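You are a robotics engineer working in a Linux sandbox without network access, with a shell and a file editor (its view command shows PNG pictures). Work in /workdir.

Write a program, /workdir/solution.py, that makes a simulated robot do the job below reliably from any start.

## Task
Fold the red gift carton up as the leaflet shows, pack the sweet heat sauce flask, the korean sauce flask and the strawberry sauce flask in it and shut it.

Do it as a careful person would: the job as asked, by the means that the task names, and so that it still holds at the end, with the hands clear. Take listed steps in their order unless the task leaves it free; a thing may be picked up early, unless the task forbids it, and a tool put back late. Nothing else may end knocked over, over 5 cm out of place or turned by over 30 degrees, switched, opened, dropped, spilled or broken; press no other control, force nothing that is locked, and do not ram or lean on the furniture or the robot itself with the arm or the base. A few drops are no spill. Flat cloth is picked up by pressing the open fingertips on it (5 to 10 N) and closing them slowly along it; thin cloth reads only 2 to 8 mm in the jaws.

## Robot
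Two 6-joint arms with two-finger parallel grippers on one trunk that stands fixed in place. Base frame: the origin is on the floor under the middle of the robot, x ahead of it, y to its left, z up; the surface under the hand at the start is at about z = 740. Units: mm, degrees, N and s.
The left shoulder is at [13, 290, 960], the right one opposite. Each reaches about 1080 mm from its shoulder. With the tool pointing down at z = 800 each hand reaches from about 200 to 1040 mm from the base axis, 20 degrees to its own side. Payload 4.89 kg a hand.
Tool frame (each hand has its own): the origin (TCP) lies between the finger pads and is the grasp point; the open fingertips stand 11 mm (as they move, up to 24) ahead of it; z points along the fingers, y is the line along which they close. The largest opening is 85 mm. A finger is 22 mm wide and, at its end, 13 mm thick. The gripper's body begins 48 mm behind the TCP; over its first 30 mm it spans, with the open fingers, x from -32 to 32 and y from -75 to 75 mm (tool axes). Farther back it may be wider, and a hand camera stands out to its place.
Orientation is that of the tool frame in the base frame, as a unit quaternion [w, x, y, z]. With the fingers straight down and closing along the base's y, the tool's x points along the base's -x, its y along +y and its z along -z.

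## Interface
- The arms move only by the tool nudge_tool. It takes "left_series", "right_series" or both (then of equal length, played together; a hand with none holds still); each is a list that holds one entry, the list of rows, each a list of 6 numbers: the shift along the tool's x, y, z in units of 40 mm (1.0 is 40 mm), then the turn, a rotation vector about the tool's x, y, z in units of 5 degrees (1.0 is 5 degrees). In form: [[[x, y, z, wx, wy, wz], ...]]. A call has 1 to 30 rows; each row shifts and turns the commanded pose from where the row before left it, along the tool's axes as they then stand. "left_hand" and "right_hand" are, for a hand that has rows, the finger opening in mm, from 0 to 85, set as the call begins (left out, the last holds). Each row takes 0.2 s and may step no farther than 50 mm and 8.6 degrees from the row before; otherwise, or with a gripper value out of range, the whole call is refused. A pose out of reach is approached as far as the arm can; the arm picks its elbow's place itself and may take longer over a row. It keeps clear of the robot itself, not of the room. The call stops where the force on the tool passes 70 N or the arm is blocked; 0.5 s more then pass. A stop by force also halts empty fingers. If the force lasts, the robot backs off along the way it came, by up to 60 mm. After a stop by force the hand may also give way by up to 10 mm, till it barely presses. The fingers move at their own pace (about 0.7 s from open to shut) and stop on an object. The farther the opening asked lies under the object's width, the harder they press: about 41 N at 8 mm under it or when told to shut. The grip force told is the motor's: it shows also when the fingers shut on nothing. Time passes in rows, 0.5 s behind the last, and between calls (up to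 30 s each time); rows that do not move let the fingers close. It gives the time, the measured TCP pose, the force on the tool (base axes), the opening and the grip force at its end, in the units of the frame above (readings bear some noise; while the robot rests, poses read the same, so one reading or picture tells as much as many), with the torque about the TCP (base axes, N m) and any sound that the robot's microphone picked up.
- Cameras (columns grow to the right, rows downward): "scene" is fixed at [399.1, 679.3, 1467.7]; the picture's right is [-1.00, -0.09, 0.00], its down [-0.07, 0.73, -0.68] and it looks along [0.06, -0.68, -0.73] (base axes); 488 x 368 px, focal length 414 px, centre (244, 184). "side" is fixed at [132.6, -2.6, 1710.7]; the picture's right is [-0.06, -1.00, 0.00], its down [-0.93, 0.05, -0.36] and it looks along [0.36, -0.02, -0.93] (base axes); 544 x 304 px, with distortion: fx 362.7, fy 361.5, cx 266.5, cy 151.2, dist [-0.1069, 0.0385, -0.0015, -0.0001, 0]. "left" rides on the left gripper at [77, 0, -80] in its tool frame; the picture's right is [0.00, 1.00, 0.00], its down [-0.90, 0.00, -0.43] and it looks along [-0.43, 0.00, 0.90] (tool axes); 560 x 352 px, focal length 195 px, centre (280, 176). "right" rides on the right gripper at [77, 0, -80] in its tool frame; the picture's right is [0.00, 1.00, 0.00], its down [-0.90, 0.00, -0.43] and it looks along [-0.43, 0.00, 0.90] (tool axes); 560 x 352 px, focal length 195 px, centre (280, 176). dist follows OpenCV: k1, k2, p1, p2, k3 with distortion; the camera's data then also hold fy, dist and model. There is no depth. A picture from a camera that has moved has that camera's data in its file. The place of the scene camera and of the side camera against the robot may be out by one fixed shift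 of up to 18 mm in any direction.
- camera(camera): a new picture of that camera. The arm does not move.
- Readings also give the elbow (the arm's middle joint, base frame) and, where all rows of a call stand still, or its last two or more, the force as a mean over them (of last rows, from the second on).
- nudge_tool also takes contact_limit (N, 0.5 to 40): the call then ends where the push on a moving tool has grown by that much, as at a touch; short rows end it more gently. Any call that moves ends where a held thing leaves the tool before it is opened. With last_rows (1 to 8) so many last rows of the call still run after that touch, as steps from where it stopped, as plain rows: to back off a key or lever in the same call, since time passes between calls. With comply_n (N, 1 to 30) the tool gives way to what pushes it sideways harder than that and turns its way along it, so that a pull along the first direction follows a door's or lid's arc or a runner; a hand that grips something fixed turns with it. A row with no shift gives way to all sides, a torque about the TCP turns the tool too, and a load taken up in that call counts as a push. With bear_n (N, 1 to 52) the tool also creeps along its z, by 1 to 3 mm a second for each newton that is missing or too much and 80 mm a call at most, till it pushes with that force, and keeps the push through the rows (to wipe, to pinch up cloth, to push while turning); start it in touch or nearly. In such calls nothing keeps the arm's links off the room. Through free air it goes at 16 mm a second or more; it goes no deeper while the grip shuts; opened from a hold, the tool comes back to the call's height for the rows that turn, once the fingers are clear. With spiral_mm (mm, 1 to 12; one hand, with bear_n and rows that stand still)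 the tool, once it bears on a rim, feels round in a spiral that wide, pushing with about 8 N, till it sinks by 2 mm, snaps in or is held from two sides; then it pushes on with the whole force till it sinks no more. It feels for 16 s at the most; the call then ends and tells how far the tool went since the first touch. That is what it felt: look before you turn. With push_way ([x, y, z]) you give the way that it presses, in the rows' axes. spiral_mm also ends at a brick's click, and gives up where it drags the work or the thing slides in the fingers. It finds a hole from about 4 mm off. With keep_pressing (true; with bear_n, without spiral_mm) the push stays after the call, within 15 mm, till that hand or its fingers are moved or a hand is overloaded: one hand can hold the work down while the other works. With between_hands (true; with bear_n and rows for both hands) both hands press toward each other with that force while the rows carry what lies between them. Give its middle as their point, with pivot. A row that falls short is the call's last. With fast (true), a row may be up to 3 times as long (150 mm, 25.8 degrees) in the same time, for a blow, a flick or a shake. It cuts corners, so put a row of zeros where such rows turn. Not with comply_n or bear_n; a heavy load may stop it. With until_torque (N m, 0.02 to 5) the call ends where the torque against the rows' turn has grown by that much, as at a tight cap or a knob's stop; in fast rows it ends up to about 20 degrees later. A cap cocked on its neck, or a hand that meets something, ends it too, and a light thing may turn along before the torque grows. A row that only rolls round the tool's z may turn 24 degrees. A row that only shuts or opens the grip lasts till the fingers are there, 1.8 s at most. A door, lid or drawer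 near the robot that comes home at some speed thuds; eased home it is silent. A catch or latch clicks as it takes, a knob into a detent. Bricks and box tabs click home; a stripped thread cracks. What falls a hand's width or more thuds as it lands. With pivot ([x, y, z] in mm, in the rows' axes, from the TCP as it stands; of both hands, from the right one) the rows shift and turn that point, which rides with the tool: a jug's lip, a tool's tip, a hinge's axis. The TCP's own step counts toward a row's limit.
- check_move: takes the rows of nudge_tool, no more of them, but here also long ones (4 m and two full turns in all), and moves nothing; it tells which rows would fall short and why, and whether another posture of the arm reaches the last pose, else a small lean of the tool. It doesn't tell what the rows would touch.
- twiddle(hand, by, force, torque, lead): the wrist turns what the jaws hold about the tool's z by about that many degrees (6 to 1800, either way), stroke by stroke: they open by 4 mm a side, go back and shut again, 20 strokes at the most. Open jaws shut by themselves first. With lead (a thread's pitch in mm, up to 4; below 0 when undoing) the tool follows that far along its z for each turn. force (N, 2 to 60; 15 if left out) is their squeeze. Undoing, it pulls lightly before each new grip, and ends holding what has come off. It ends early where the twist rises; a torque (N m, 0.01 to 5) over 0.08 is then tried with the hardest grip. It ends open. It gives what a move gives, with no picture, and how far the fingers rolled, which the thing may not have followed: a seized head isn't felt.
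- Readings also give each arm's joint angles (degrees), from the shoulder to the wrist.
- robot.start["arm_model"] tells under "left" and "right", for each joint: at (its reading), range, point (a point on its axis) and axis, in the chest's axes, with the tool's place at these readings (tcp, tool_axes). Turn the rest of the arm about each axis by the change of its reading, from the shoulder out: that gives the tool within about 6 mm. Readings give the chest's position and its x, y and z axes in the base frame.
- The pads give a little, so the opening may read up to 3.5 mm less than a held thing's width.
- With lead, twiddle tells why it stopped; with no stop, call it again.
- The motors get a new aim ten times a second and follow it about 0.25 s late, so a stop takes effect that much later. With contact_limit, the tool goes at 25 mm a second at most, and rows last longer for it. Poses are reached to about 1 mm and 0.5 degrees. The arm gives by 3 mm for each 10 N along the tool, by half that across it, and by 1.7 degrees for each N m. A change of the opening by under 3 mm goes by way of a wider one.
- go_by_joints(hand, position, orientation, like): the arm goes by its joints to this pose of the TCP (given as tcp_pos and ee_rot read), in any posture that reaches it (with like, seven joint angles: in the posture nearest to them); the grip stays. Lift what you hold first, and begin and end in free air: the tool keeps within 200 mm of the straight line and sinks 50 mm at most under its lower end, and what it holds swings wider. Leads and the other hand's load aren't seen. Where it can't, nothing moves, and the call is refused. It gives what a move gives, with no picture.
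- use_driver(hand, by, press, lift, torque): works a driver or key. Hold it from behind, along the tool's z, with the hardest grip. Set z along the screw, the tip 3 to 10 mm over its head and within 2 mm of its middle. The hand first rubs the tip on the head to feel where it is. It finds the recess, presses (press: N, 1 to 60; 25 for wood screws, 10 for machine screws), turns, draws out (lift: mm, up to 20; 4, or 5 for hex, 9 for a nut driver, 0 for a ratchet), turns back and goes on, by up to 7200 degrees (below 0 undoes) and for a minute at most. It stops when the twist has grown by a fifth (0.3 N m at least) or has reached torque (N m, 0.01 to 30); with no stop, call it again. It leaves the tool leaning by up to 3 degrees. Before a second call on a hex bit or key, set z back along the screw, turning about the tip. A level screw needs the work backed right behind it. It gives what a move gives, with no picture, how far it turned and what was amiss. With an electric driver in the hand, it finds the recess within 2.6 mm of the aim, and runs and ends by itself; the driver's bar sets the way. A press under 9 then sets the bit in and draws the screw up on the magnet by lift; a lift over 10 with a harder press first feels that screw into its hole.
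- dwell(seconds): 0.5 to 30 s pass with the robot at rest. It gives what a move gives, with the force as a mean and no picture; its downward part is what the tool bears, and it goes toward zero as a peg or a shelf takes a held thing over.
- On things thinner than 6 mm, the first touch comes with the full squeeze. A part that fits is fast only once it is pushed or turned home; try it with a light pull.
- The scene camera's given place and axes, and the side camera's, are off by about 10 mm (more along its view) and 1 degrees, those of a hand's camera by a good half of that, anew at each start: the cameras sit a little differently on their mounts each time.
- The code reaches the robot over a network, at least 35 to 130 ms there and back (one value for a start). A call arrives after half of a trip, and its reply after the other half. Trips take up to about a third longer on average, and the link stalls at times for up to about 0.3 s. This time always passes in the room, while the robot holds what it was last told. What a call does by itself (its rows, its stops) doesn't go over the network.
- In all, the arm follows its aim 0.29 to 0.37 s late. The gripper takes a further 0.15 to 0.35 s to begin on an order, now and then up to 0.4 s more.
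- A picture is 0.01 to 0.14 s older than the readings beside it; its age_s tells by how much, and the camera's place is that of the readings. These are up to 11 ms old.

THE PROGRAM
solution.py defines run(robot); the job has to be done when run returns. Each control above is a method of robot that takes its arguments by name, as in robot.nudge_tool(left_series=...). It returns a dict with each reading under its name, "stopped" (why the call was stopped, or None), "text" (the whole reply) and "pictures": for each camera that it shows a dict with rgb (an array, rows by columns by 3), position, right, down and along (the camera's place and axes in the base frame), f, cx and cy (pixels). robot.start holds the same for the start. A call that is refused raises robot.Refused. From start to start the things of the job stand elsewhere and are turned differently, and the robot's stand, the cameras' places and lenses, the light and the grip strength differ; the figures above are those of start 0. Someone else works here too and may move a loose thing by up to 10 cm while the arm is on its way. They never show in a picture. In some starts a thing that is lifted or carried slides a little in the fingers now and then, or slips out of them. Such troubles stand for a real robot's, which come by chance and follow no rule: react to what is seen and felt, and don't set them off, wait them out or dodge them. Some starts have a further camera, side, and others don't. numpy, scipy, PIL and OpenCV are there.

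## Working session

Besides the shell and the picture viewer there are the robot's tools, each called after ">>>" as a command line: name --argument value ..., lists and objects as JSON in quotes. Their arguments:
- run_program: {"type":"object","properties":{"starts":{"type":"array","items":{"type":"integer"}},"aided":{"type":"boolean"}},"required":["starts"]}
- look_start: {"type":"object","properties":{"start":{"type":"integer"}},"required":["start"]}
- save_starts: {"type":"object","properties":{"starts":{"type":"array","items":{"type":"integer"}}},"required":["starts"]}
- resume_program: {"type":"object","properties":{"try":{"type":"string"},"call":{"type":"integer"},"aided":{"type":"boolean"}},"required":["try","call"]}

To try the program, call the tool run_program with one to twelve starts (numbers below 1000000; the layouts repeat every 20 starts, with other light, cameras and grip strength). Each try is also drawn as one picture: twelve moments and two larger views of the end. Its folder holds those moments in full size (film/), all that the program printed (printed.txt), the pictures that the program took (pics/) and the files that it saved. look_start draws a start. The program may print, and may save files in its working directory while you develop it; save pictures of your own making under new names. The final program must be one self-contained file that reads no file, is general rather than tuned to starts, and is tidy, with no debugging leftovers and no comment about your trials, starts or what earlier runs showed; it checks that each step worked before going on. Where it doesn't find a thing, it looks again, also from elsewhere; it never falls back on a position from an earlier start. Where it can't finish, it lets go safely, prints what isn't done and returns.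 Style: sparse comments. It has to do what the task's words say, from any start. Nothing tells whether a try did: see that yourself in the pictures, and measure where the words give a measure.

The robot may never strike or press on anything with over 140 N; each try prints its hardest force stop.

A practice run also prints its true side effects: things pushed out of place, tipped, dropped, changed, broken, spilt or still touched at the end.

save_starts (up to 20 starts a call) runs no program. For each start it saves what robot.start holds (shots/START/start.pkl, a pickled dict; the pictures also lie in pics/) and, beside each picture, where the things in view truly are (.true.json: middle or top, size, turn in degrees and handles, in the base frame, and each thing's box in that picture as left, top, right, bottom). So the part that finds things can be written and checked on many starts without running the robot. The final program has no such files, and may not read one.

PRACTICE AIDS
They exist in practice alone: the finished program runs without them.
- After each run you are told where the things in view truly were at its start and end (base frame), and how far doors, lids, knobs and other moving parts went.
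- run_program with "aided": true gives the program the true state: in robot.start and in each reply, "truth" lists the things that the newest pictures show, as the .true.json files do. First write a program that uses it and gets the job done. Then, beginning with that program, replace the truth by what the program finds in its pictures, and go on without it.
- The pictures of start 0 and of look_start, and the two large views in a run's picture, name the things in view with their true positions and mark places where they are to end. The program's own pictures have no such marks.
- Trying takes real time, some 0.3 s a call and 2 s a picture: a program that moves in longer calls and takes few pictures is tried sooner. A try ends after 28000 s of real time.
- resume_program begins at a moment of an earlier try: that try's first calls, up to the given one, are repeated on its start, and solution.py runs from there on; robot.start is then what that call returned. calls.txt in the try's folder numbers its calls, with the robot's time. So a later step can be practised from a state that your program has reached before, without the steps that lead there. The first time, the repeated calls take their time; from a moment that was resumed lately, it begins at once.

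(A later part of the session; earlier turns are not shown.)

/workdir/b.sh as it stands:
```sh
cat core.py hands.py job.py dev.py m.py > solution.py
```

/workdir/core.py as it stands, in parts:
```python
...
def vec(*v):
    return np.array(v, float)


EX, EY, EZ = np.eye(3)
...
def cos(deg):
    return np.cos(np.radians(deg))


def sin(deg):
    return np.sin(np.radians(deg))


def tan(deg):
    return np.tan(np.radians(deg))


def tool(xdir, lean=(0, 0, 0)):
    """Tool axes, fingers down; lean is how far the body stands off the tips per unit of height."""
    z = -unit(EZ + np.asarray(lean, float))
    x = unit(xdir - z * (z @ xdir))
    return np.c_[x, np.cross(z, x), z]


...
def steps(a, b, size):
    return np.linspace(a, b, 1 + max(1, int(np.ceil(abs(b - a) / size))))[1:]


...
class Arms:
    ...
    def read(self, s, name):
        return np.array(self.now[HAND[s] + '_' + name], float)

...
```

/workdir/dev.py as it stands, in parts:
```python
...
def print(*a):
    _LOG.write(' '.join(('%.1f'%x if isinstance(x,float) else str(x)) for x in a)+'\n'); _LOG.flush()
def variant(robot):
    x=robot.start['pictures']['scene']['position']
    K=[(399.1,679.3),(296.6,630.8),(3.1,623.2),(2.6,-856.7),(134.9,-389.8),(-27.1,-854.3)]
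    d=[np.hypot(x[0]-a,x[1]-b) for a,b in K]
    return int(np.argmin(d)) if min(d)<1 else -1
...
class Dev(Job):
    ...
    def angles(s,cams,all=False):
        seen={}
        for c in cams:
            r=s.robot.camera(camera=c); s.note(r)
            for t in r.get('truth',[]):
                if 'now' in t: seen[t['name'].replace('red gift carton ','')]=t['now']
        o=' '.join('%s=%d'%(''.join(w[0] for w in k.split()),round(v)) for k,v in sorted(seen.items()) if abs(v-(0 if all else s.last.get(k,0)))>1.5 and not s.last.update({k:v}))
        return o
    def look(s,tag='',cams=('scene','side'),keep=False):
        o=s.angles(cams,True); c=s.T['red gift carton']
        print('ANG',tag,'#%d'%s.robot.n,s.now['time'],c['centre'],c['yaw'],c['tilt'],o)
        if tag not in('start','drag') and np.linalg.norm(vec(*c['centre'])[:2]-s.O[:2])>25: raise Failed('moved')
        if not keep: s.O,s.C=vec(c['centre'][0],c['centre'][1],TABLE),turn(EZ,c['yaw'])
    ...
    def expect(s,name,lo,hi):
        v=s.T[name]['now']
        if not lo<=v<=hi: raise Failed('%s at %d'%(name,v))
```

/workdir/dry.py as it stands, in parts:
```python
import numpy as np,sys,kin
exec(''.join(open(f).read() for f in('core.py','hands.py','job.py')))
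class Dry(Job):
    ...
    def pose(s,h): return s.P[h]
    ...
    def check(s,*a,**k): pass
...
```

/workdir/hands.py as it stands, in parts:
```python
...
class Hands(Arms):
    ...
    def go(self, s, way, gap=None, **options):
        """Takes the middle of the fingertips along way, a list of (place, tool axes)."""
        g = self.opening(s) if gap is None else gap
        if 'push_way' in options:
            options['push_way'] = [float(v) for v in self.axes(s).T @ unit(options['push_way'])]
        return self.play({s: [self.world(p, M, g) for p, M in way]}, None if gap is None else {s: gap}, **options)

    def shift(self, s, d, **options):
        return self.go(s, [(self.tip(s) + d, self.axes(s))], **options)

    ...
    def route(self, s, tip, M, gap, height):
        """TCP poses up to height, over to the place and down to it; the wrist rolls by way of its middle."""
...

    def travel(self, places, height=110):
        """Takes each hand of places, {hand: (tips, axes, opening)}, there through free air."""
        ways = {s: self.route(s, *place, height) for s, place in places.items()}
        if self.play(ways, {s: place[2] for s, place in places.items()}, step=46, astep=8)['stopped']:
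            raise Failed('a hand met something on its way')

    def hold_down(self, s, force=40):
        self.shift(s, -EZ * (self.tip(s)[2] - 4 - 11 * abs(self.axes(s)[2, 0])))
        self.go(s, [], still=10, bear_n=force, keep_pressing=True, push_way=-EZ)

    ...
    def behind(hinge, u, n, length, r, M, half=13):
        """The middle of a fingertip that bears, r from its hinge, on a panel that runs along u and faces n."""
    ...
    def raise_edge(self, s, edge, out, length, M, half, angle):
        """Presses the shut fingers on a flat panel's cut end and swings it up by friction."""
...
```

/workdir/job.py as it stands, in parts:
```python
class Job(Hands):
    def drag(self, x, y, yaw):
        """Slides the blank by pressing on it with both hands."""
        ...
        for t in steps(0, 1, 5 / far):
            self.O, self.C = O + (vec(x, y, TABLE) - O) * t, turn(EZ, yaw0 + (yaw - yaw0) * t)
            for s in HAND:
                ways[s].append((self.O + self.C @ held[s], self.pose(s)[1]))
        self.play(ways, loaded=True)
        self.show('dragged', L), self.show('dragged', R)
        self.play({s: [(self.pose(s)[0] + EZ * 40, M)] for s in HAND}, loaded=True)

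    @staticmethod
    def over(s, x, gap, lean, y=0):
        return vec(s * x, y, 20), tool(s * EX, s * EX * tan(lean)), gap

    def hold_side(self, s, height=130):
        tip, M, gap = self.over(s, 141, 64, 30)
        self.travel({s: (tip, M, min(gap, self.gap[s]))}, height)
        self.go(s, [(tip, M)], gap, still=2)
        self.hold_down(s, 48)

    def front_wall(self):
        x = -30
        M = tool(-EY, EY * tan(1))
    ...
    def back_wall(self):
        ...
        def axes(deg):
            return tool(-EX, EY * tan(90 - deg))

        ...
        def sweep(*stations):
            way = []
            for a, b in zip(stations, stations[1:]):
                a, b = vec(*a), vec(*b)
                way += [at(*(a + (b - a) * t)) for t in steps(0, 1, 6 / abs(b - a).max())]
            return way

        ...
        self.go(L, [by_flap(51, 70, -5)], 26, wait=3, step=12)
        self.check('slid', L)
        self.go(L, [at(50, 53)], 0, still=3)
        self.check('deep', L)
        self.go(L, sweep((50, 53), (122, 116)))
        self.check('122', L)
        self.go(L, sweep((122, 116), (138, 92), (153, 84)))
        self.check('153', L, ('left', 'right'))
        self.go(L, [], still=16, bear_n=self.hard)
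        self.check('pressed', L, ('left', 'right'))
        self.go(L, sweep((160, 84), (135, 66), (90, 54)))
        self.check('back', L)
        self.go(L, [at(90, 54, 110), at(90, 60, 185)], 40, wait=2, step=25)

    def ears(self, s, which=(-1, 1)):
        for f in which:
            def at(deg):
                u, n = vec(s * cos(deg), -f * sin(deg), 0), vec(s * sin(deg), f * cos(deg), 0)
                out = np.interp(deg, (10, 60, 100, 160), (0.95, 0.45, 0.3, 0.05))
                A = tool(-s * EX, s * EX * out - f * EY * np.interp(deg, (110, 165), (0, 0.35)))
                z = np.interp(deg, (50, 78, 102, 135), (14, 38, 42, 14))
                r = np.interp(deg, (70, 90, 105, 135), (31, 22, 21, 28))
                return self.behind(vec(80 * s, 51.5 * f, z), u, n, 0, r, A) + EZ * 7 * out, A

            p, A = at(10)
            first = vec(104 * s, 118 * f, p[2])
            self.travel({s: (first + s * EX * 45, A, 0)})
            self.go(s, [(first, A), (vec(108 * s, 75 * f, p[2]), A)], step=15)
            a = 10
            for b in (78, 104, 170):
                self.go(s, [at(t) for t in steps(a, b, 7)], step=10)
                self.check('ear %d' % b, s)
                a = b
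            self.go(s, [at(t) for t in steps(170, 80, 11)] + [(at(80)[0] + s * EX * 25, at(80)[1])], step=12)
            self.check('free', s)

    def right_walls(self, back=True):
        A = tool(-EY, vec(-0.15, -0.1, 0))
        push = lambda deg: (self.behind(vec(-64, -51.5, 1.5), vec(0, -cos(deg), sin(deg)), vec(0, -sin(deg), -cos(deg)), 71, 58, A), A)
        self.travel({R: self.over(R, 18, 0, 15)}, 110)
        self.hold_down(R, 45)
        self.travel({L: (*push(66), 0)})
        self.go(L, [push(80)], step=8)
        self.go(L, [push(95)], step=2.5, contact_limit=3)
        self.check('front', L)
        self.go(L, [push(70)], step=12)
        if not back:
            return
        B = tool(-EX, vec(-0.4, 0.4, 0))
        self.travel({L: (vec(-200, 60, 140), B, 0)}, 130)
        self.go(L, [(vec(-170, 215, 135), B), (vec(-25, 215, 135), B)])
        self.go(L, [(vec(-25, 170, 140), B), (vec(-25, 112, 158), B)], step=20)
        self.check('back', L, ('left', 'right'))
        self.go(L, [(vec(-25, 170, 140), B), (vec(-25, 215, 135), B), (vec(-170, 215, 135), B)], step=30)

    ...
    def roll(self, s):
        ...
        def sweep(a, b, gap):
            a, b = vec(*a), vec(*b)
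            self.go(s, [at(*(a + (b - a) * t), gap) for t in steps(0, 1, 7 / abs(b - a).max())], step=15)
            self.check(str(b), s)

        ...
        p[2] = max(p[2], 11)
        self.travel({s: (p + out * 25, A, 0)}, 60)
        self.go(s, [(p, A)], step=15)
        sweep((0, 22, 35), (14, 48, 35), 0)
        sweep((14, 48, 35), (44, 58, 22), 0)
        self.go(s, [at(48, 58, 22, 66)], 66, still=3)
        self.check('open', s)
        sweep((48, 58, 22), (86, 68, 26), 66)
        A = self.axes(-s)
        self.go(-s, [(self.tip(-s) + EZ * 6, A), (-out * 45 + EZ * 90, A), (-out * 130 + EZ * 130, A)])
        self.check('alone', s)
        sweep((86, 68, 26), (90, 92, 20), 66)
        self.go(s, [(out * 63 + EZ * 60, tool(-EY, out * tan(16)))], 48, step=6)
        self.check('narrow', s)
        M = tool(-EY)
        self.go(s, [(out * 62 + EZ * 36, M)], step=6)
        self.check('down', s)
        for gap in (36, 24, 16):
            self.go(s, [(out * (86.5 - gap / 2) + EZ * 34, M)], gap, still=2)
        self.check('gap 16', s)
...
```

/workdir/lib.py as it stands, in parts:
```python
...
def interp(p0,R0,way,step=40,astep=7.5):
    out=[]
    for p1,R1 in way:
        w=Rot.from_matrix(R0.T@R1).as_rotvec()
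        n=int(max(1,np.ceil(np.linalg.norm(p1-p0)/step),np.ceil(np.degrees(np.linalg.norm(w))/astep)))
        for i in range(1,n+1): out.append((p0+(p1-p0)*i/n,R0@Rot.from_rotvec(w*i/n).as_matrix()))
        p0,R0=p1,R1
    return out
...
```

```bash
cd /workdir; for s in 0 20 40 60; do echo "=== $s"; cat runs/030_start$s/log.txt | cut -c1-200 | sed -n '/ANG front/,$p' | grep -v '^rise\|^edge\|left the tool'; done
```

```text
=== 0
ANG front #40 67.1 [507.0, 215.0, 742.0] -86.0 0 fw=93 lfe=-41 lwt=2 rfe=-41
flap l [  0.  272.6  51.2] F [ 0.1 -0.  -0. ] g 50.1 | 0 0 -86  rwt=2 tf=32
pinch l [  1.5 230.9  34. ] F [ 0.6 -2.3  0.2] g 3.0 | 1 0 -86  l=4 tf=64
up l [ -1.7   6.8 193.8] F [ 3.8  2.6 -5.5] g 3.0 | 1 0 -86 t1 bw=100 row=-5 rwt=6 tf=0
down l [  1.6 166.  158.6] F [ 0.5 -0.3 -2.7] g 3.0 | 0 0 -86  bw=51 l=2 row=0 rwt=4 tf=17
slid l [ -0.8 158.7 128.9] F [-0.1  0.3  0.3] g 25.9 | 0 0 -86  bw=47 tf=20
deep l [ -0.5 153.8 129.6] F [0.8 4.5 5.1] g 3.1 | 0 0 -86  bw=51 tf=2
122 l [  0.6 -24.4 146.9] F [-3.6 -0.5  4.9] g 3.1 | 0 0 -86 t1 bw=117 tf=-3
153 l [ -0.9  -1.9 137.3] F [-8.4  0.4 28.8] g 3.1 | 1 0 -86  bw=144 l=-56 rbe=-12
pressed l [ -0.8  -2.8 111.8] F [-8.7  2.  36.2] g 3.1 | 1 0 -86  bw=165 l=-83 rbe=-79 tf=3
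back l [ -0.5 101.8 140.6] F [-0.2  0.3  3.8] g 3.1 | 1 0 -86  bw=100 l=-51 rbe=-39 tf=4
ANG back #84 139.0 [508.0, 214.0, 742.0] -86.0 0 bw=84 fw=93 l=-38 rbe=-39 rfe=-41 rwt=3 tf=8
ear 78 l [-98.4 -37.7  39.9] F [-0.4 -0.4  0.3] g 0.3 | 2 7 -89 t4 fw=102 lbe=-39 lfe=-56 row=4
ear 104 l [-86.2 -18.7  41.9] F [-1.   0.2 -0.1] g 0.3 | 2 7 -88  fw=86 lfe=-36 row=0
ear 170 l [-61.9 -32.9  14.3] F [-0.9  4.   0.4] g 0.3 | 2 6 -88  fw=76 lfe=-31 row=-2
free l [-122.8  -35.5   40.7] F [ 0.7  0.4 -0.2] g 0.3 | 2 6 -88  fw=80 row=0
ear 78 l [-96.4  35.3  41.2] F [0.1 0.5 0. ] g 0.3 | 3 9 -89 t4 lbe=21 row=4
ear 104 l [-87.9  18.7  41.5] F [-1.6  0.5  0.9] g 0.3 | 3 8 -89 t4 bw=98 lbe=36 low=-3
ear 170 l [-71.6  35.1  21.5] F [-35.8   3.2  17.3] g 0.3 | 5 11 -90 t3 bw=107 fw=85 llw=-6 low=-10 lwt=5
free l [-116.2   35.4   38.6] F [-1.3 -0.5 -0.1] g 0.3 | 3 6 -88  bw=84 lbe=5 low=0 lwt=1 row=0
ANG left ears #112 190.1 [516.0, 211.0, 742.0] -88.0 0 lbe=5 lfe=-31 llw=-7 lwt=2 rbe=-39 rfe=-40 rwt=3
ear 78 r [ 99.4 -35.9  40.9] F [10.1 -1.2  1.3] g 0.0 | -2 4 -87 t4 fw=108 low=4 rfe=-38 rwt=1
ear 104 r [ 87.2 -19.9  43.2] F [ 5.9 -1.5  1.1] g 0.0 | -2 4 -87 t4 bw=67 fw=123 rfe=-70
ear 170 r [ 76.  -29.9  16.1] F [45.  -1.9  7.4] g 0.0 | -13 -9 -93  bw=80 fw=152 lfe=-42 low=0 rfe=-120
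free r [115.6 -38.2  40.7] F [ 1.  -0.1 -0.9] g 0.0 | -13 -10 -94  fw=93 lfe=-33 lwt=4 rfe=-64
ear 78 r [99.6 36.9 40.9] F [ 4.9 -0.2  0.9] g 0.0 | -14 -10 -94 t6 bw=111 lwt=8 rbe=-51 rlw=-28
ear 104 r [87.5 20.1 46.7] F [11.  -0.5  8.9] g 0.0 | -14 -10 -94 t11 lbe=-14 low=11 lwt=5 rbe=-55 rlw=-40
   STOP stopped in row 6 (right hand): the force on the tool passed its limit at 74 N (the readings are from after the stop); the commanded pose is now the measured one
ear 170 r [79.4 17.8 43.9] F [ 6.3 -0.4  4.2] g 0.0 | -15 -7 -93 t12 lwt=2 rlw=-45 row=-6
free r [123.5  36.6  40.9] F [-0.8  0.3 -0.1] g 0.0 | -26 -1 -91 t3 lbe=-5 low=3 rbe=-39 rlw=-22
ANG right ears #136 229.9 [514.0, 237.0, 746.0] -91.0 3 lbe=-5 lfe=-33 low=3 rbe=-39 rfe=-64 rlw=-22 row=-7
FAILED moved
=== 20
ANG front #40 68.7 [509.0, 215.0, 742.0] -86.0 0 fw=93 lfe=-40 lwt=2 rfe=-40
flap l [  0.  272.7  52.4] F [ 0.1 -0.  -0.1] g 50.0 | 0 0 -86  rwt=2 tf=32
pinch l [  1.2 233.5  33.5] F [ 0.3 -1.5  0.7] g 3.1 | 0 0 -86  l=2 tf=66
up l [ -0.1   2.7 196.7] F [ 7.  -1.3  8.9] g 3.1 | 0 0 -85 t1 bw=98 l=11 row=-2 tf=-2
down l [  0.4 169.  162.6] F [1.3 7.  8.5] g 3.1 | 0 0 -85  bw=48 l=4 row=0 tf=18
slid l [  0.7 156.7 127.4] F [ 0.3 -0.   0.3] g 25.9 | 0 0 -85  l=1
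deep l [  0.2 153.5 129.2] F [3.  0.8 1. ] g 3.2 | 0 0 -85  bw=51 tf=2
122 l [  0.7 -25.7 146.7] F [ 6.2 -0.1  4.4] g 3.7 | 0 0 -85 t1 bw=116 l=4 row=-2 tf=-3
153 l [  1.2  -0.4 135.9] F [ 6.7  0.9 28.6] g 3.1 | 0 0 -85  bw=143 l=-57 rbe=-11 row=0
pressed l [  1.4  -2.5 110.5] F [ 7.3  2.5 36.1] g 3.8 | 0 0 -85  bw=165 l=-84 rbe=-79 tf=4
back l [  0.2 102.6 142. ] F [ 3.2 -0.   1.6] g 3.2 | 0 0 -85  bw=97 l=-47 rbe=-38
ANG back #84 141.8 [509.0, 216.0, 742.0] -85.0 0 bw=84 fw=93 l=-38 rbe=-38 rfe=-40 rwt=4 tf=6
ear 78 l [-97.4 -34.3  39.9] F [-2.3  0.4  0.8] g 0.0 | 3 6 -88 t4 fw=108 lbe=-38 lfe=-57 row=4
ear 104 l [-86.9 -19.7  43.2] F [ 0.3  0.1 -0.5] g 0.0 | 3 6 -88  fw=88 lfe=-31 row=0
ear 170 l [-61.2 -32.4  13.9] F [-1.   1.9 -0.5] g 0.0 | 3 5 -87  fw=75 row=-2
free l [-121.7  -36.8   41.5] F [0.8 0.4 0. ] g 0.0 | 2 5 -87  fw=80 row=0
ear 78 l [-101.    36.3   44.3] F [-10.8  -2.1   3.3] g 0.0 | 6 13 -90 t5 lbe=20 rbe=-40 row=5
ear 104 l [-86.1  18.1  42.3] F [-2.4 -0.1 -0.5] g 0.0 | 8 18 -92 t4 fw=85 lbe=60
ear 170 l [-59.5  29.4  15.1] F [ 0.5 -6.3  1.9] g 0.0 | 8 20 -92  bw=80 fw=80 lbe=108 rbe=-38 row=0
free l [-122.1   38.2   40.9] F [ 0.4  0.3 -0.8] g 0.0 | 8 20 -92  lbe=54
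ANG left ears #112 193.8 [530.0, 209.0, 742.0] -92.0 0 fw=80 lbe=54 lfe=-30 rbe=-38 rfe=-40 rwt=3
ear 78 r [ 97.6 -35.7  41.5] F [ 1.2 -0.3  0.3] g 0.1 | -5 24 -81 t4 fw=96 low=4 lwt=0 rfe=-89 rwt=1
ear 104 r [ 87.2 -19.5  42.9] F [ 3.3 -0.5  1.2] g 0.1 | -5 24 -81 t3 fw=111 rfe=-110
ear 170 r [ 61.7 -31.4  15.5] F [ 5.  -0.5  5.3] g 0.1 | -23 25 -80  fw=124 low=0 rbe=-35 rfe=-140
free r [122.3 -37.4  41.3] F [ 0.3 -0.9  0.3] g 0.1 | -27 35 -77  fw=93 rfe=-77
ear 78 r [96.5 36.8 41.4] F [ 0.6 -0.7  0.3] g 0.1 | -27 35 -77  
ear 104 r [87.7 19.1 41.3] F [0.3 0.5 0.1] g 0.1 | -27 35 -77  
ear 170 r [61.8 32.7 15.4] F [4.  0.9 0.9] g 0.1 | -42 33 -77  fw=106 lfe=-37 rbe=-33 rfe=-115
free r [121.7  35.1  41. ] F [-0.1  0.2  0.1] g 0.1 | -42 33 -77  rfe=-77
ANG right ears #136 233.2 [565.0, 250.0, 742.0] -77.0 0 fw=104 lbe=54 lfe=-37 rbe=-33 rfe=-77
FAILED moved
=== 40
ANG front #40 63.7 [508.0, 216.0, 742.0] -86.0 0 fw=92 lfe=-40 lwt=2 rfe=-40
ear 78 l [-98.2 -36.1  40.1] F [-1.4 -0.9  0.7] g 0.1 | 3 7 -88 t4 fw=107 lfe=-54 rbe=3 row=3 rwt=2
ear 104 l [-86.9 -18.6  43.6] F [-1.8  0.1  1.6] g 0.1 | 3 7 -88  fw=94 lfe=-42 rbe=1 row=0
ear 170 l [-61.7 -32.   14. ] F [-0.4  2.2  0.5] g 0.1 | 2 6 -88  fw=76 lfe=-30 row=-2
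free l [-120.6  -36.8   40.8] F [ 0.9 -0.1 -0.5] g 0.1 | 2 6 -88  fw=80 row=0
ANG left ears #63 109.5 [515.0, 214.0, 742.0] -88.0 0 fw=80 lfe=-30 lwt=2 rfe=-40 rwt=3
front l [-63.9 -59.5  57.3] F [-0.9 -0.4  0.4] g 0.0 | 0 0 -87  fw=95 lwt=1 rwt=1
ANG walls #75 126.9 [516.0, 214.0, 741.0] -87.0 0 fw=92 lfe=-30 rfe=-40
[14. 48. 35.] l [-190.5    1.2   53. ] F [-2.2  0.5  0.5] g 0.0 | 0 0 -87  liw=43 low=14 lwt=7
[44. 58. 22.] l [-142.1   -1.1   96.4] F [-0.7  0.6  0.5] g 0.0 | 0 0 -87  liw=51 low=41 lwt=10
open l [-165.4   -0.7   87.9] F [-1.2  0.5  0.2] g 66.5 | 0 1 -87  liw=49 low=47
[86. 68. 26.] l [-84.7   0.7  82. ] F [-2.1  0.9  0.7] g 66.5 | 0 1 -87  fw=88 lfe=-53 liw=59 low=84 lwt=13
alone l [-84.5   1.4  81.6] F [ 1.6 -1.   1.5] g 66.9 | 0 0 -87  fw=82 lfe=-41 liw=62
[90. 92. 20.] l [-67.    0.4  67.9] F [-0.8 -0.9  1.5] g 66.9 | 11 0 -86  fw=80 liw=82 low=85
narrow l [-62.9  -0.7  60.7] F [-0.3  0.2  2.2] g 47.7 | 12 0 -86  lfe=-40 liw=101 low=83
down l [-61.8   0.3  36.7] F [-0.2  0.1  1.9] g 47.7 | 12 0 -86  lfe=-36 liw=133 low=79 lwt=9
gap 16 l [-79.1  -0.1  34.3] F [ 0.2 -0.1  0.2] g 15.5 | 8 -1 -87  lfe=-37 liw=154 low=81 lwt=19 rfe=-37
lean l [-78.5  24.4  25.8] F [-0.3  0.4  0. ] g 16.8 | 5 6 -88  lfe=-40 low=83
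pressed 16 45 l [-78.5  23.1  12.1] F [-3.6 -2.6 30.7] g 20.3 | 7 6 -88  lfe=-37 liw=100 low=81 lwt=81
   TXT heard: click
pressed 11 45 l [-76.5  23.4  10.3] F [ 6.6 -1.1 43.8] g 14.3 | 6 7 -88  liw=83 low=84 lwt=98
pressed 0 45 l [-77.3  24.1  10.7] F [ 3.8 -1.  44.9] g 9.8 | 4 6 -88  lfe=-43 liw=84 low=87 lwt=97
open l [-78.6  22.5  14.6] F [-1.1  4.4 11.4] g 44.1 | 5 4 -88  
clear l [-72.8 -13.6  99.2] F [ 0.2 -0.6  0.1] g 44.1 | 27 -5 -82  lfe=-31 liw=93 low=48 lwt=57
ANG left side #123 187.1 [512.0, 186.0, 742.0] -82.0 0 fw=80 lfe=-31 liw=93 low=48 lwt=57 rfe=-36
FAILED moved
=== 60
ANG front #40 66.4 [509.0, 215.0, 742.0] -86.0 0 fw=92 lfe=-40 lwt=2 rfe=-40
ear 78 l [-97.7 -36.8  40.5] F [-0.2  0.6  0.5] g 0.0 | 2 2 -86  lfe=-32 rwt=2
ear 104 l [-87.1 -18.1  42.3] F [ 0.   0.3 -0.6] g 0.0 | 2 2 -86  
ear 170 l [-60.2 -33.   14.3] F [0.2 1.2 0.9] g 0.0 | 2 2 -86  fw=81
free l [-122.3  -36.4   41.8] F [ 0.3  0.3 -0.3] g 0.0 | 2 2 -86  
ANG left ears #63 113.1 [512.0, 213.0, 742.0] -86.0 0 fw=81 lfe=-32 lwt=2 rfe=-40 rwt=2
front l [-64.4 -60.2  58.3] F [-1.  -1.  -0.2] g 0.0 | 0 1 -86  fw=93
ANG walls #75 131.2 [513.0, 214.0, 741.0] -86.0 0 fw=92 lfe=-32 rfe=-40
[14. 48. 35.] l [-191.8    0.2   52.4] F [-0.3  0.1 -2.2] g 0.1 | 0 1 -86  liw=42 low=13 lwt=7
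[44. 58. 22.] l [-142.4   -0.    97. ] F [-0.8  0.8  0.1] g 0.1 | 0 1 -86  liw=51 low=41 lwt=9
open l [-166.    -0.4   87.4] F [-1.2  0.4 -0.1] g 66.0 | 0 1 -86  low=45
[86. 68. 26.] l [-82.1   1.   82.7] F [-0.8 -0.1  1.4] g 66.1 | 0 1 -86  fw=89 lfe=-54 liw=59 low=84 lwt=13
alone l [-82.2   1.1  81.4] F [-0.7  0.1  0.8] g 66.1 | 1 0 -86  fw=83 lfe=-42 liw=63
[90. 92. 20.] l [-67.9   0.6  68.1] F [-0.2 -0.8  1.6] g 66.9 | 9 0 -85  fw=80 liw=82 rwt=1
narrow l [-63.5  -0.8  60.1] F [-1.1  0.9  0.6] g 48.8 | 9 0 -85  lfe=-38 liw=102 low=80 lwt=11
down l [-62.    0.   36.7] F [-0.9  0.1  1.7] g 49.1 | 10 1 -85  liw=132 lwt=9
gap 16 l [-78.3  -0.4  35. ] F [-0.1  0.1  0.1] g 17.0 | 7 0 -86  liw=154 lwt=16 rfe=-36
lean l [-78.6  23.6  25. ] F [-0.5 -0.9  2.7] g 16.4 | 7 4 -88  lwt=22
pressed 12 45 l [-79.8  22.7  13.3] F [-4.7 -4.7 43.2] g 19.1 | 8 4 -88 t1 liw=115 lwt=68
pressed 0 45 l [-79.6  23.   12.8] F [-3.6 -3.6 45. ] g 19.1 | 8 5 -88 t1 liw=110 lwt=72
pressed 10 52 l [-79.   22.9  12.5] F [-3.2 -2.8 51.3] g 17.8 | 8 5 -88 t1 
pressed 0 52 l [-78.6  23.   12.6] F [-2.6 -3.1 52.2] g 17.3 | 8 5 -88 t1 lfe=-39
open l [-79.3  21.5  16.3] F [-3.   3.4 13.2] g 44.3 | 10 3 -87  lfe=-37 low=79
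clear l [-73.5 -13.6  99.7] F [ 0.3 -0.9  0.1] g 44.3 | 28 -11 -82  lfe=-32 liw=92 low=46 lwt=42
ANG left side #125 197.8 [504.0, 185.0, 742.0] -82.0 0 fw=81 lfe=-32 liw=92 low=46 lwt=42 rfe=-36
FAILED moved
```

```bash
cd /workdir
python3 - <<'E'
s=open('job.py').read()
a=s.index("    def ears(self, s, which"); b=s.index("    def right_walls(self")
s=s[:a]+'''    def ears(self, s):
        """Swings both ears of a side in between the loosely shut fingers, with their wall leaning out a little."""
        for f in (1, -1):
            def at(deg, off=0, out=0):
                lean = np.interp(deg, (100, 150), (9, 4))
                up, inward = vec(0, f * sin(lean), cos(lean)), vec(0, -f * cos(lean), sin(lean))
                u = s * EX * cos(deg) + inward * sin(deg)
                slant = np.interp(deg, (10, 80), (46, 0)) if f > 0 else 0
                z = -up * cos(slant) - u * sin(slant)
                x = f * (u * cos(slant) - up * sin(slant))
                r = np.interp(deg, (10, 80, 105, 135), (28, 33, 33, 43))
                return vec(80 * s, 51.5 * f, 1.5) + u * r + up * 36 - inward * off - z * out, np.c_[x, np.cross(z, x), z]

            if f > 0:
                self.travel({s: (*at(0, 18, 55), 56)}, 150)
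                self.go(s, [at(0, 18)], step=20)
                self.go(s, [at(0, 2)], 30, step=8)
                first = 0
            else:
                self.travel({s: (*at(-40, 0, 45), 30)}, 85)
                self.go(s, [at(-40)], step=20)
                first = -40
            self.go(s, [at(first)], 6, still=2)
            self.check('fork', s)
            self.go(s, [at(t) for t in steps(first, 100, 7)])
            self.check('100', s)
            self.go(s, [at(t) for t in steps(100, 156, 7)])
            self.check('156', s)
            self.go(s, [at(t) for t in steps(156, 86, 7)])
            self.go(s, [at(86, 0, 50)], 12, step=15)
            self.check('free', s)

'''+s[b:]
a=s.index("    def right_walls(self"); b=s.index("        A = self.axes(-s)\n")
s=s[:a]+'''    def right_walls(self):
        A = tool(-EY, vec(-0.15, -0.1, 0))
        push = lambda deg: (self.behind(vec(-64, -51.5, 1.5), vec(0, -cos(deg), sin(deg)), vec(0, -sin(deg), -cos(deg)), 71, 58, A), A)
        B = tool(-EX, vec(-0.4, 0.4, 0))
        self.go(L, [(vec(-230, 100, 150), B), (vec(-170, 215, 135), B), (vec(-25, 215, 135), B)])
        self.go(L, [(vec(-25, 170, 140), B), (vec(-25, 112, 158), B)], step=20)
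        self.check('back', L, ('left', 'right'))
        self.go(L, [(vec(-25, 170, 140), B), (vec(-25, 215, 135), B), (vec(-170, 215, 135), B), (vec(-210, 100, 170), B)], step=30)
        self.travel({L: (*push(58), 0)}, 165)
        self.go(L, [push(78)], step=8)
        self.go(L, [push(95)], step=2.5, contact_limit=3)
        self.check('front', L)
        self.go(L, [push(70)], step=12)

    def under(self, s, root, top, lean, gap, r=45):
        """Where the outer finger bears on the inner wall, with the outer wall and the fold above it at these angles."""
        out = s * EX
        u = lambda deg: out * cos(deg) + EZ * sin(deg)
        A = tool(-EY, out * tan(lean))
        hinge = out * 83.3 + EZ * 1.5 + 70.8 * u(root) + 7 * u(root + top / 4)
        p = self.behind(hinge, u(root + top), u(root + top - 90), 68, r, A, 6.5 if gap else 13)
        return p + (u(-lean) * (gap / 2 + 6.5) if gap else 0), A

    def swing(self, s, gap, *stations):
        way = []
        for a, b in zip(stations, stations[1:]):
            a, b = vec(*a), vec(*b)
            way += [self.under(s, *(a + (b - a) * t), gap) for t in steps(0, 1, 7 / abs(b - a).max())]
        self.go(s, way, step=18)
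        self.check(str(b), s)

    def hold_floor(self, s, height):
        self.travel({s: self.over(s, 18, 0, 15)}, height)
        self.hold_down(s, 45)

    def outer_wall(self, s):
        out = s * EX
        M = tool(out, -out * tan(1))
        self.travel({-s: self.over(-s, 18, 0, 15), s: (out * 246.5 + EZ * 15, M, 28)}, 100 if s == R else 165)
        self.hold_down(-s, 45)
        self.raise_edge(s, out * 229.5, out, 75, M, 11, 60)
        p, A = self.under(s, 0, 22, 35, 0)
        p[2] = max(p[2], 11)
        self.travel({s: (p + out * 25, A, 0)}, 60)
        self.go(s, [(p, A)], step=15)
        self.swing(s, 0, (0, 22, 35), (14, 48, 35), (44, 58, 22), (88, 62, 22))
        self.swing(s, 0, (88, 62, 22), (44, 30, 22))
        self.shift(s, out * 25 + EZ * 10)

    def roll(self, s):
        out = s * EX
        p, A = self.under(s, 40, 26, 22, 66)
        self.travel({s: (p, A, 66)}, 165)
        self.swing(s, 66, (40, 26, 22), (55, 56, 22), (86, 68, 26))
'''+s[b:]
s=s.replace("sweep((86, 68, 26), (90, 92, 20), 66)","self.swing(s, 66, (86, 68, 26), (90, 92, 20))")
s=s.replace("(-out * 45 + EZ * 90, A), (-out * 130 + EZ * 130, A)])","(-out * 35 + EZ * 100, A), (-out * 60 + EZ * 175, A), (-out * 130 + EZ * 185, A)])")
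s=s.replace("(135, 66), (90, 54)))","(135, 66), (85, 50)))").replace("[at(90, 54, 110), at(90, 60, 185)]","[at(85, 50, 110), at(85, 56, 185)]")
s=s.replace("self.go(L, [], still=16, bear_n=self.hard)\n","self.go(L, [], still=16, bear_n=52)\n")
open('job.py','w').write(s)
E
grep -n "def roll" -A40 job.py
cat > m.py <<'E'

def run(robot):
  b=Dev(robot); v=variant(robot)
  b.hard=45
  b.presses=((16,45),(11,45),(0,45))
  try:
    b.drag(510,230,-88); b.look('drag')
    b.front_wall(); b.look('front')
    b.back_wall(); b.look('back'); b.expect('back wall',72,110)
    b.ears(L); b.hold_side(L); b.look('left ears'); b.expect('left front ear',60,110)
    b.ears(R); b.look('right ears')
    b.outer_wall(R); b.look('right outer')
    b.outer_wall(L); b.look('left outer')
    b.right_walls(); b.look('walls')
    b.roll(L); b.look('left side')
    b.hold_floor(L,110); b.roll(R); b.look('right side')
  except Failed as e: print('FAILED',e)
E
python3 dry.py 'front_wall();back_wall();ears(L);hold_side(L);ears(R);outer_wall(R);outer_wall(L);right_walls();roll(L);hold_floor(L,110);roll(R)' '[(505,213,-87),(560,250,-80),(500,330,-88)]'; ./b.sh
```

```text
193:    def roll(self, s):
194-        out = s * EX
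195-        p, A = self.under(s, 40, 26, 22, 66)
196-        self.travel({s: (p, A, 66)}, 165)
197-        self.swing(s, 66, (40, 26, 22), (55, 56, 22), (86, 68, 26))
198-        A = self.axes(-s)
199-        self.go(-s, [(self.tip(-s) + EZ * 6, A), (-out * 35 + EZ * 100, A), (-out * 60 + EZ * 175, A), (-out * 130 + EZ * 185, A)])
200-        self.check('alone', s)
201-        self.swing(s, 66, (86, 68, 26), (90, 92, 20))
202-        self.go(s, [(out * 63 + EZ * 60, tool(-EY, out * tan(16)))], 48, step=6)
203-        self.check('narrow', s)
204-        M = tool(-EY)
205-        self.go(s, [(out * 62 + EZ * 36, M)], step=6)
206-        self.check('down', s)
207-        for gap in (36, 24, 16):
208-            self.go(s, [(out * (86.5 - gap / 2) + EZ * 34, M)], gap, still=2)
209-        self.check('gap 16', s)
210-        M = tool(-EY, -EY * tan(25))
211-        self.go(s, [(out * 78.5 + EZ * 24 + EY * 25, M)], step=6)
212-        self.check('lean', s)
213-        for gap, force in self.presses:
214-            self.go(s, [], gap, still=8, bear_n=force, keep_pressing=True, push_way=-EZ)
215-            self.check('pressed %d %d' % (gap, force), s)
216-        self.go(s, [(self.tip(s) + EZ * 4, M)], 44, wait=4, still=1)
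217-        self.check('open', s)
218-        self.go(s, [(out * 74 + EZ * 100 - EY * 12, M)], step=20)
219-        self.check('clear', s)
(505, 213, -87)
  front_wall 
  back_wall( 
  ears(L)    
  hold_side( 
  ears(R)    q7 2 r@101,-85,104
  outer_wall 
  outer_wall 
  right_wall 
  roll(L)    
  hold_floor 
  roll(R)    
(560, 250, -80)
  front_wall 
  back_wall( 
  ears(L)    
  hold_side( 
  ears(R)    
  outer_wall 
  outer_wall 
  right_wall 
  roll(L)    
  hold_floor 
  roll(R)    
(500, 330, -88)
  front_wall 
  back_wall( 
  ears(L)    
  hold_side( 
  ears(R)    q7 -4 r@101,-78,57  jump -352 r@101,-85,105
  outer_wall 
  outer_wall 
  right_wall 
  roll(L)    
  hold_floor 
  roll(R)    
```

```bash
cd /workdir && python3 - <<'E'
s=open('job.py').read()
s=s.replace("""                z = -up * cos(slant) - u * sin(slant)
                x = f * (u * cos(slant) - up * sin(slant))
""","""                v = s * EX * cos(max(deg, -15)) + inward * sin(max(deg, -15))
                z = -up * cos(slant) - v * sin(slant)
                x = f * (v * cos(slant) - up * sin(slant))
""")
s=s.replace("""                self.go(s, [at(-40)], step=20)
                first = -40
""","""                self.go(s, [at(-40), at(-15)], step=20)
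                first = -15
""")
s=s.replace("""        self.travel({s: self.over(s, 18, 0, 15)}, height)
""","""        self.travel({s: self.floor(s)}, height)
""")
s=s.replace("self.travel({-s: self.over(-s, 18, 0, 15), s: (out * 246.5","self.travel({-s: self.floor(-s), s: (out * 246.5")
s=s.replace("    def hold_floor(self","""    @staticmethod
    def floor(s):
        return vec(s * 10, 0, 20), tool(-EY, s * EX * 0.2), 0

    def hold_floor(self""")
open('job.py','w').write(s)
E
python3 dry.py 'front_wall();back_wall();ears(L);hold_side(L);ears(R);outer_wall(R);outer_wall(L);right_walls();roll(L);hold_floor(L,110);roll(R)' '[(505,213,-87),(500,330,-88)]'; ./b.sh
```

```text
(505, 213, -87)
  front_wall 
  back_wall( 
  ears(L)    
  hold_side( 
  ears(R)    
  outer_wall arms 32 body-knuck@63,0,122
  outer_wall arms -11 knuck-knuck@-68,0,184
  right_wall arms 28 knuck-cam@-67,-80,79
  roll(L)    
  hold_floor 
  roll(R)    
(500, 330, -88)
  front_wall 
  back_wall( 
  ears(L)    
  hold_side( 
  ears(R)    
  outer_wall arms 32 body-knuck@63,0,122
  outer_wall arms -11 knuck-knuck@-68,0,185
  right_wall arms 28 knuck-cam@-67,-80,79
  roll(L)    
  hold_floor 
  roll(R)    
```

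```bash
cd /workdir && python3 - <<'E'
s=open('hands.py').read()
s=s.replace('''    def travel(self, places, height=110):
        """Takes each hand of places, {hand: (tips, axes, opening)}, there through free air."""
        ways = {s: self.route(s, *place, height) for s, place in places.items()}
''','''    def travel(self, places, height=110, late=None):
        """Takes each hand of places, {hand: (tips, axes, opening)}, there through free air."""
        ways = {s: self.route(s, *place, height) for s, place in places.items()}
        if late:
            ways[late] = [self.pose(late)] * 5 + ways[late]
''')
open('hands.py','w').write(s)
s=open('job.py').read()
s=s.replace("100 if s == R else 165)","100 if s == R else 150, -s)")
s=s.replace("vec(s * 10, 0, 20), tool(-EY, s * EX * 0.2), 0","vec(s * 16, 0, 20), tool(-EY, s * EX * 0.2), 0")
s=s.replace("(88, 62, 22)","(86, 60, 26)")
s=s.replace("tool(-EY, vec(-0.15, -0.1, 0))","tool(-EY, vec(-0.2, -0.1, 0))")
open('job.py','w').write(s)
E
python3 dry.py 'front_wall();back_wall();ears(L);hold_side(L);ears(R);outer_wall(R);outer_wall(L);right_walls();roll(L);hold_floor(L,110);roll(R)' '[(505,213,-87)]'; ./b.sh
```

```text
(505, 213, -87)
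  front_wall 
  back_wall( 
  ears(L)    
  hold_side( 
  ears(R)    
  outer_wall 
  outer_wall 
  right_wall arms 38 knuck-cam@-68,-80,79
  roll(L)    
  hold_floor 
  roll(R)    
```

```bash
cd /workdir && python3 - <<'E'
s=open('job.py').read()
s=s.replace("""        self.go(L, [at(85, 50, 110), at(85, 56, 185)], 40, wait=2, step=25)
""","""        p, M = at(85, 56, 182)
        self.go(L, [at(85, 50, 110), (p, M), (p - EX * 100, M)], 40, wait=2, step=30)
""")
open('job.py','w').write(s)
E
./b.sh
```

```text
(no output)
```

>>> run_program --starts '[0,20,60]' --aided true

```text
start 0: the program ran to its end; ended at 335 s after 202 calls; force stops 0; side effects: gift box is still touched; picture: runs/031_start0/film.png
truly, at the start (base frame, mm): red gift carton middle [472.0, 132.0, 741.0], turned -77.0 degrees; sweet heat sauce flask middle [569.0, -274.0, 752.0], turned 79.0 degrees; red gift carton inside top [476.0, 133.0, 743.0], turned -77.0 degrees; korean sauce flask middle [490.0, -254.0, 752.0], turned 72.0 degrees; strawberry sauce flask middle [410.0, -234.0, 752.0], turned 78.0 degrees; gift carton leaflet middle [803.0, -158.0, 873.0], turned -85.0 degrees; red gift carton right back ear middle [578.0, 52.0, 741.0], turned to 0.0 degrees (shut 90.0, open 0.0); red gift carton back wall middle [557.0, 152.0, 741.0], turned to -0.0 degrees (shut 90.0, open 0.0); red gift carton right outer wall middle [499.0, 16.0, 741.0], turned to 0.0 degrees (shut 90.0, open 0.0); red gift carton right lid wing middle [661.0, 76.0, 741.0], turned to 0.0 degrees (shut 90.0, open 0.0); red gift carton lid middle [640.0, 171.0, 741.0], turned to -0.0 degrees (shut 90.0, open 0.0); cream flask tray middle [489.0, -257.0, 747.0], turned 76.0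 degrees; red gift carton right wall top middle [507.0, -21.0, 741.0], turned to -0.0 degrees (shut 90.0, open 0.0); red gift carton left back ear middle [532.0, 252.0, 741.0], turned to 0.0 degrees (shut 90.0, open 0.0); red gift carton right inner wall middle [516.0, -58.0, 741.0], turned to -0.0 degrees (shut 90.0, open 0.0); red gift carton right front ear middle [412.0, 13.0, 741.0], turned to -0.0 degrees (shut 90.0, open 0.0)
truly, at the end (base frame, mm): red gift carton middle [521.0, 216.0, 741.0], turned -88.0 degrees; sweet heat sauce flask middle [569.0, -274.0, 752.0], turned 79.0 degrees; red gift carton inside top [525.0, 216.0, 743.0], turned -88.0 degrees; korean sauce flask middle [490.0, -254.0, 752.0], turned 72.0 degrees; strawberry sauce flask middle [410.0, -234.0, 752.0], turned 78.0 degrees; red gift carton front wall middle [460.0, 213.0, 775.0], turned to 74.7 degrees (shut 90.0, open 0.0); red gift carton left inner wall middle [513.0, 408.0, 757.0], turned to 25.0 degrees (shut 90.0, open 0.0); red gift carton back wall middle [584.0, 218.0, 775.0], turned to 70.3 degrees (shut 90.0, open 0.0); red gift carton right front ear middle [485.0, 128.0, 780.0], turned to 73.7 degrees (shut 90.0, open 0.0); red gift carton right back ear middle [567.0, 131.0, 781.0], turned to 73.0 degrees (shut 90.0, open 0.0); red gift carton right outer wall middle [526.0, 105.0, 764.0], turned to 39.1 degrees (shut 90.0, open 0.0); red gift carton left wall top middle [514.0, 373.0, 742.0], turned to 1.0 degrees (shut 90.0, open 0.0); red gift carton right wall top middle [527.0, 75.0, 789.0], turned to 1.3 degrees (shut 90.0, open 0.0); red gift carton left front ear middle [479.0, 299.0, 780.0], turned to 77.7 degrees (shut 90.0, open 0.0); red gift carton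 left back ear middle [560.0, 304.0, 781.0], turned to 73.0 degrees (shut 90.0, open 0.0); red gift carton lid middle [640.0, 220.0, 833.0], turned to -40.4 degrees (shut 90.0, open 0.0)
truly, parts that move: red gift carton right back ear turns from 90 (shut) to 0 (open) degrees: 0 at the start, -78.8 to 138.4 on the way, 73 at the end; red gift carton back wall turns from 90 (shut) to 0 (open) degrees: -0 at the start, -0 to 166.4 on the way, 70.3 at the end; red gift carton right outer wall turns from 90 (shut) to 0 (open) degrees: 0 at the start, -3.8 to 85.1 on the way, 39.1 at the end; red gift carton right lid wing turns from 90 (shut) to 0 (open) degrees: 0 at the start, 0 to 0.1 on the way, 0 at the end; red gift carton lid turns from 90 (shut) to 0 (open) degrees: -0 at the start, -85.1 to 5.9 on the way, -40.4 at the end; red gift carton right wall top turns from 90 (shut) to 0 (open) degrees: -0 at the start, -0 to 12.4 on the way, 1.3 at the end; red gift carton left back ear turns from 90 (shut) to 0 (open) degrees: 0 at the start, -40 to 139.9 on the way, 73 at the end; red gift carton right inner wall turns from 90 (shut) to 0 (open) degrees: -0 at the start, -0.1 to 61.6 on the way, 28.8 at the end

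start 20: the program ran to its end; ended at 141 s after 84 calls; force stops 0; side effects: gift box right side is still touched; picture: runs/031_start20/film.png
truly, at the start (base frame, mm): red gift carton middle [472.0, 133.0, 741.0], turned -77.0 degrees; sweet heat sauce flask middle [569.0, -274.0, 752.0], turned 79.0 degrees; red gift carton inside top [475.0, 133.0, 743.0], turned -77.0 degrees; korean sauce flask middle [490.0, -254.0, 752.0], turned 72.0 degrees; strawberry sauce flask middle [410.0, -233.0, 752.0], turned 78.0 degrees; gift carton leaflet middle [803.0, -158.0, 873.0], turned -85.0 degrees; red gift carton lid middle [640.0, 172.0, 741.0], turned to -0.0 degrees (shut 90.0, open 0.0); red gift carton right lid wing middle [661.0, 76.0, 741.0], turned to 0.0 degrees (shut 90.0, open 0.0); red gift carton back wall middle [556.0, 152.0, 741.0], turned to -0.0 degrees (shut 90.0, open 0.0); red gift carton tuck flap middle [719.0, 190.0, 741.0], turned to -0.0 degrees (shut 90.0, open 0.0); red gift carton right back ear middle [578.0, 52.0, 741.0], turned to 0.0 degrees (shut 90.0, open 0.0); red gift carton left lid wing middle [617.0, 267.0, 741.0], turned to 0.0 degrees (shut 90.0, open 0.0); red gift carton left back ear middle [532.0, 252.0, 741.0], turned to 0.0 degrees (shut 90.0, open 0.0); cream flask tray middle [489.0, -256.0, 747.0], turned 76.0 degrees; red gift carton right outer wall middle [499.0, 17.0, 741.0], turned to 0.0 degrees (shut 90.0, open 0.0); red gift carton right wall top middle [507.0, -21.0, 741.0], turned to -0.0 degrees (shut 90.0, open 0.0)
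truly, at the end (base frame, mm): red gift carton middle [508.0, 216.0, 742.0], turned -86.0 degrees; sweet heat sauce flask middle [569.0, -274.0, 752.0], turned 79.0 degrees; red gift carton inside top [512.0, 217.0, 743.0], turned -86.0 degrees; korean sauce flask middle [490.0, -254.0, 752.0], turned 72.0 degrees; strawberry sauce flask middle [410.0, -233.0, 752.0], turned 78.0 degrees; red gift carton right wall top middle [520.0, 59.0, 741.0], turned to 3.5 degrees (shut 90.0, open 0.0); red gift carton right outer wall middle [517.0, 98.0, 741.0], turned to -0.2 degrees (shut 90.0, open 0.0); red gift carton right inner wall middle [523.0, 21.0, 744.0], turned to -0.0 degrees (shut 90.0, open 0.0); red gift carton right front ear middle [451.0, 114.0, 776.0], turned to -40.3 degrees (shut 90.0, open 0.0); red gift carton right back ear middle [593.0, 120.0, 764.0], turned to 0.1 degrees (shut 90.0, open 0.0); red gift carton right lid wing middle [610.0, 126.0, 837.0], turned to 0.0 degrees (shut 90.0, open 0.0); red gift carton tuck flap middle [610.0, 224.0, 913.0], turned to -45.2 degrees (shut 90.0, open 0.0); red gift carton front wall middle [458.0, 212.0, 777.0], turned to 92.5 degrees (shut 90.0, open 0.0); red gift carton left lid wing middle [594.0, 321.0, 837.0], turned to 1.0 degrees (shut 90.0, open 0.0); red gift carton back wall middle [586.0, 222.0, 765.0], turned to 41.7 degrees (shut 90.0, open 0.0); red gift carton lid middle [602.0, 224.0, 838.0], turned to 59.8 degrees (shut 90.0, open 0.0)
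truly, parts that move: red gift carton lid turns from 90 (shut) to 0 (open) degrees: -0 at the start, -0 to 131.3 on the way, 59.8 at the end; red gift carton right lid wing turns from 90 (shut) to 0 (open) degrees: 0 at the start, 0 to 0.1 on the way, 0 at the end; red gift carton back wall turns from 90 (shut) to 0 (open) degrees: -0 at the start, -0.1 to 114.9 on the way, 41.7 at the end; red gift carton tuck flap turns from 90 (shut) to 0 (open) degrees: -0 at the start, -102.8 to 67.9 on the way, -45.2 at the end; red gift carton right back ear turns from 90 (shut) to 0 (open) degrees: 0 at the start, 0 to 0.1 on the way, 0.1 at the end; red gift carton left lid wing turns from 90 (shut) to 0 (open) degrees: 0 at the start, 0 to 1.1 on the way, 1 at the end; red gift carton left back ear turns from 90 (shut) to 0 (open) degrees: 0 at the start, 0 to 1.2 on the way, 1.1 at the end; red gift carton right outer wall turns from 90 (shut) to 0 (open) degrees: 0 at the start, -3 to 0.4 on the way, -0.2 at the end

start 60: the program ran to its end; ended at 92 s after 54 calls; force stops 1, the hardest at 70 N; side effects: gift box front is still touched; picture: runs/031_start60/film.png
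truly, at the start (base frame, mm): red gift carton middle [472.0, 133.0, 741.0], turned -77.0 degrees; sweet heat sauce flask middle [569.0, -274.0, 752.0], turned 79.0 degrees; red gift carton inside top [475.0, 133.0, 743.0], turned -77.0 degrees; korean sauce flask middle [490.0, -254.0, 752.0], turned 72.0 degrees; strawberry sauce flask middle [410.0, -233.0, 752.0], turned 78.0 degrees; red gift carton tuck flap middle [719.0, 190.0, 741.0], turned to -0.0 degrees (shut 90.0, open 0.0); red gift carton lid middle [640.0, 172.0, 741.0], turned to -0.0 degrees (shut 90.0, open 0.0); red gift carton left lid wing middle [617.0, 267.0, 741.0], turned to 0.0 degrees (shut 90.0, open 0.0); red gift carton right lid wing middle [661.0, 76.0, 741.0], turned to 0.0 degrees (shut 90.0, open 0.0); red gift carton back wall middle [556.0, 152.0, 741.0], turned to -0.0 degrees (shut 90.0, open 0.0); red gift carton left back ear middle [532.0, 252.0, 741.0], turned to 0.0 degrees (shut 90.0, open 0.0); red gift carton right back ear middle [578.0, 52.0, 741.0], turned to 0.0 degrees (shut 90.0, open 0.0); gift carton leaflet middle [803.0, -158.0, 873.0], turned -85.0 degrees; red gift carton left outer wall middle [445.0, 248.0, 741.0], turned to 0.0 degrees (shut 90.0, open 0.0); cream flask tray middle [489.0, -256.0, 747.0], turned 76.0 degrees; red gift carton right outer wall middle [499.0, 17.0, 741.0], turned to 0.0 degrees (shut 90.0, open 0.0)
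truly, at the end (base frame, mm): red gift carton middle [609.0, 219.0, 742.0], turned -86.0 degrees; sweet heat sauce flask middle [569.0, -274.0, 752.0], turned 79.0 degrees; red gift carton inside top [613.0, 219.0, 743.0], turned -86.0 degrees; korean sauce flask middle [490.0, -254.0, 752.0], turned 72.0 degrees; strawberry sauce flask middle [410.0, -233.0, 752.0], turned 78.0 degrees; red gift carton left front ear middle [517.0, 315.0, 742.0], turned to 0.0 degrees (shut 90.0, open 0.0); red gift carton front wall middle [523.0, 213.0, 742.0], turned to 0.0 degrees (shut 90.0, open 0.0); red gift carton left outer wall middle [601.0, 338.0, 742.0], turned to -0.0 degrees (shut 90.0, open 0.0); red gift carton left wall top middle [598.0, 377.0, 742.0], turned to 0.4 degrees (shut 90.0, open 0.0); red gift carton right front ear middle [531.0, 111.0, 742.0], turned to 0.1 degrees (shut 90.0, open 0.0); red gift carton left inner wall middle [596.0, 414.0, 742.0], turned to -0.1 degrees (shut 90.0, open 0.0); red gift carton left back ear middle [687.0, 327.0, 742.0], turned to 0.1 degrees (shut 90.0, open 0.0); red gift carton back wall middle [696.0, 225.0, 742.0], turned to -0.0 degrees (shut 90.0, open 0.0); red gift carton right outer wall middle [618.0, 100.0, 742.0], turned to 0.0 degrees (shut 90.0, open 0.0); red gift carton right wall top middle [620.0, 62.0, 742.0], turned to 0.4 degrees (shut 90.0, open 0.0); red gift carton right back ear middle [702.0, 123.0, 742.0], turned to 0.1 degrees (shut 90.0, open 0.0)
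truly, parts that move: red gift carton tuck flap turns from 90 (shut) to 0 (open) degrees: -0 at the start, -0 to -0 on the way, -0 at the end; red gift carton lid turns from 90 (shut) to 0 (open) degrees: -0 at the start, -0 to -0 on the way, -0 at the end; red gift carton left lid wing turns from 90 (shut) to 0 (open) degrees: 0 at the start, 0 to 0 on the way, 0 at the end; red gift carton right lid wing turns from 90 (shut) to 0 (open) degrees: 0 at the start, 0 to 0 on the way, 0 at the end; red gift carton back wall turns from 90 (shut) to 0 (open) degrees: -0 at the start, -0 to -0 on the way, -0 at the end; red gift carton left back ear turns from 90 (shut) to 0 (open) degrees: 0 at the start, 0 to 0.1 on the way, 0.1 at the end; red gift carton right back ear turns from 90 (shut) to 0 (open) degrees: 0 at the start, 0 to 0.1 on the way, 0.1 at the end; red gift carton left outer wall turns from 90 (shut) to 0 (open) degrees: 0 at the start, -0.1 to 0.5 on the way, -0 at the end
```

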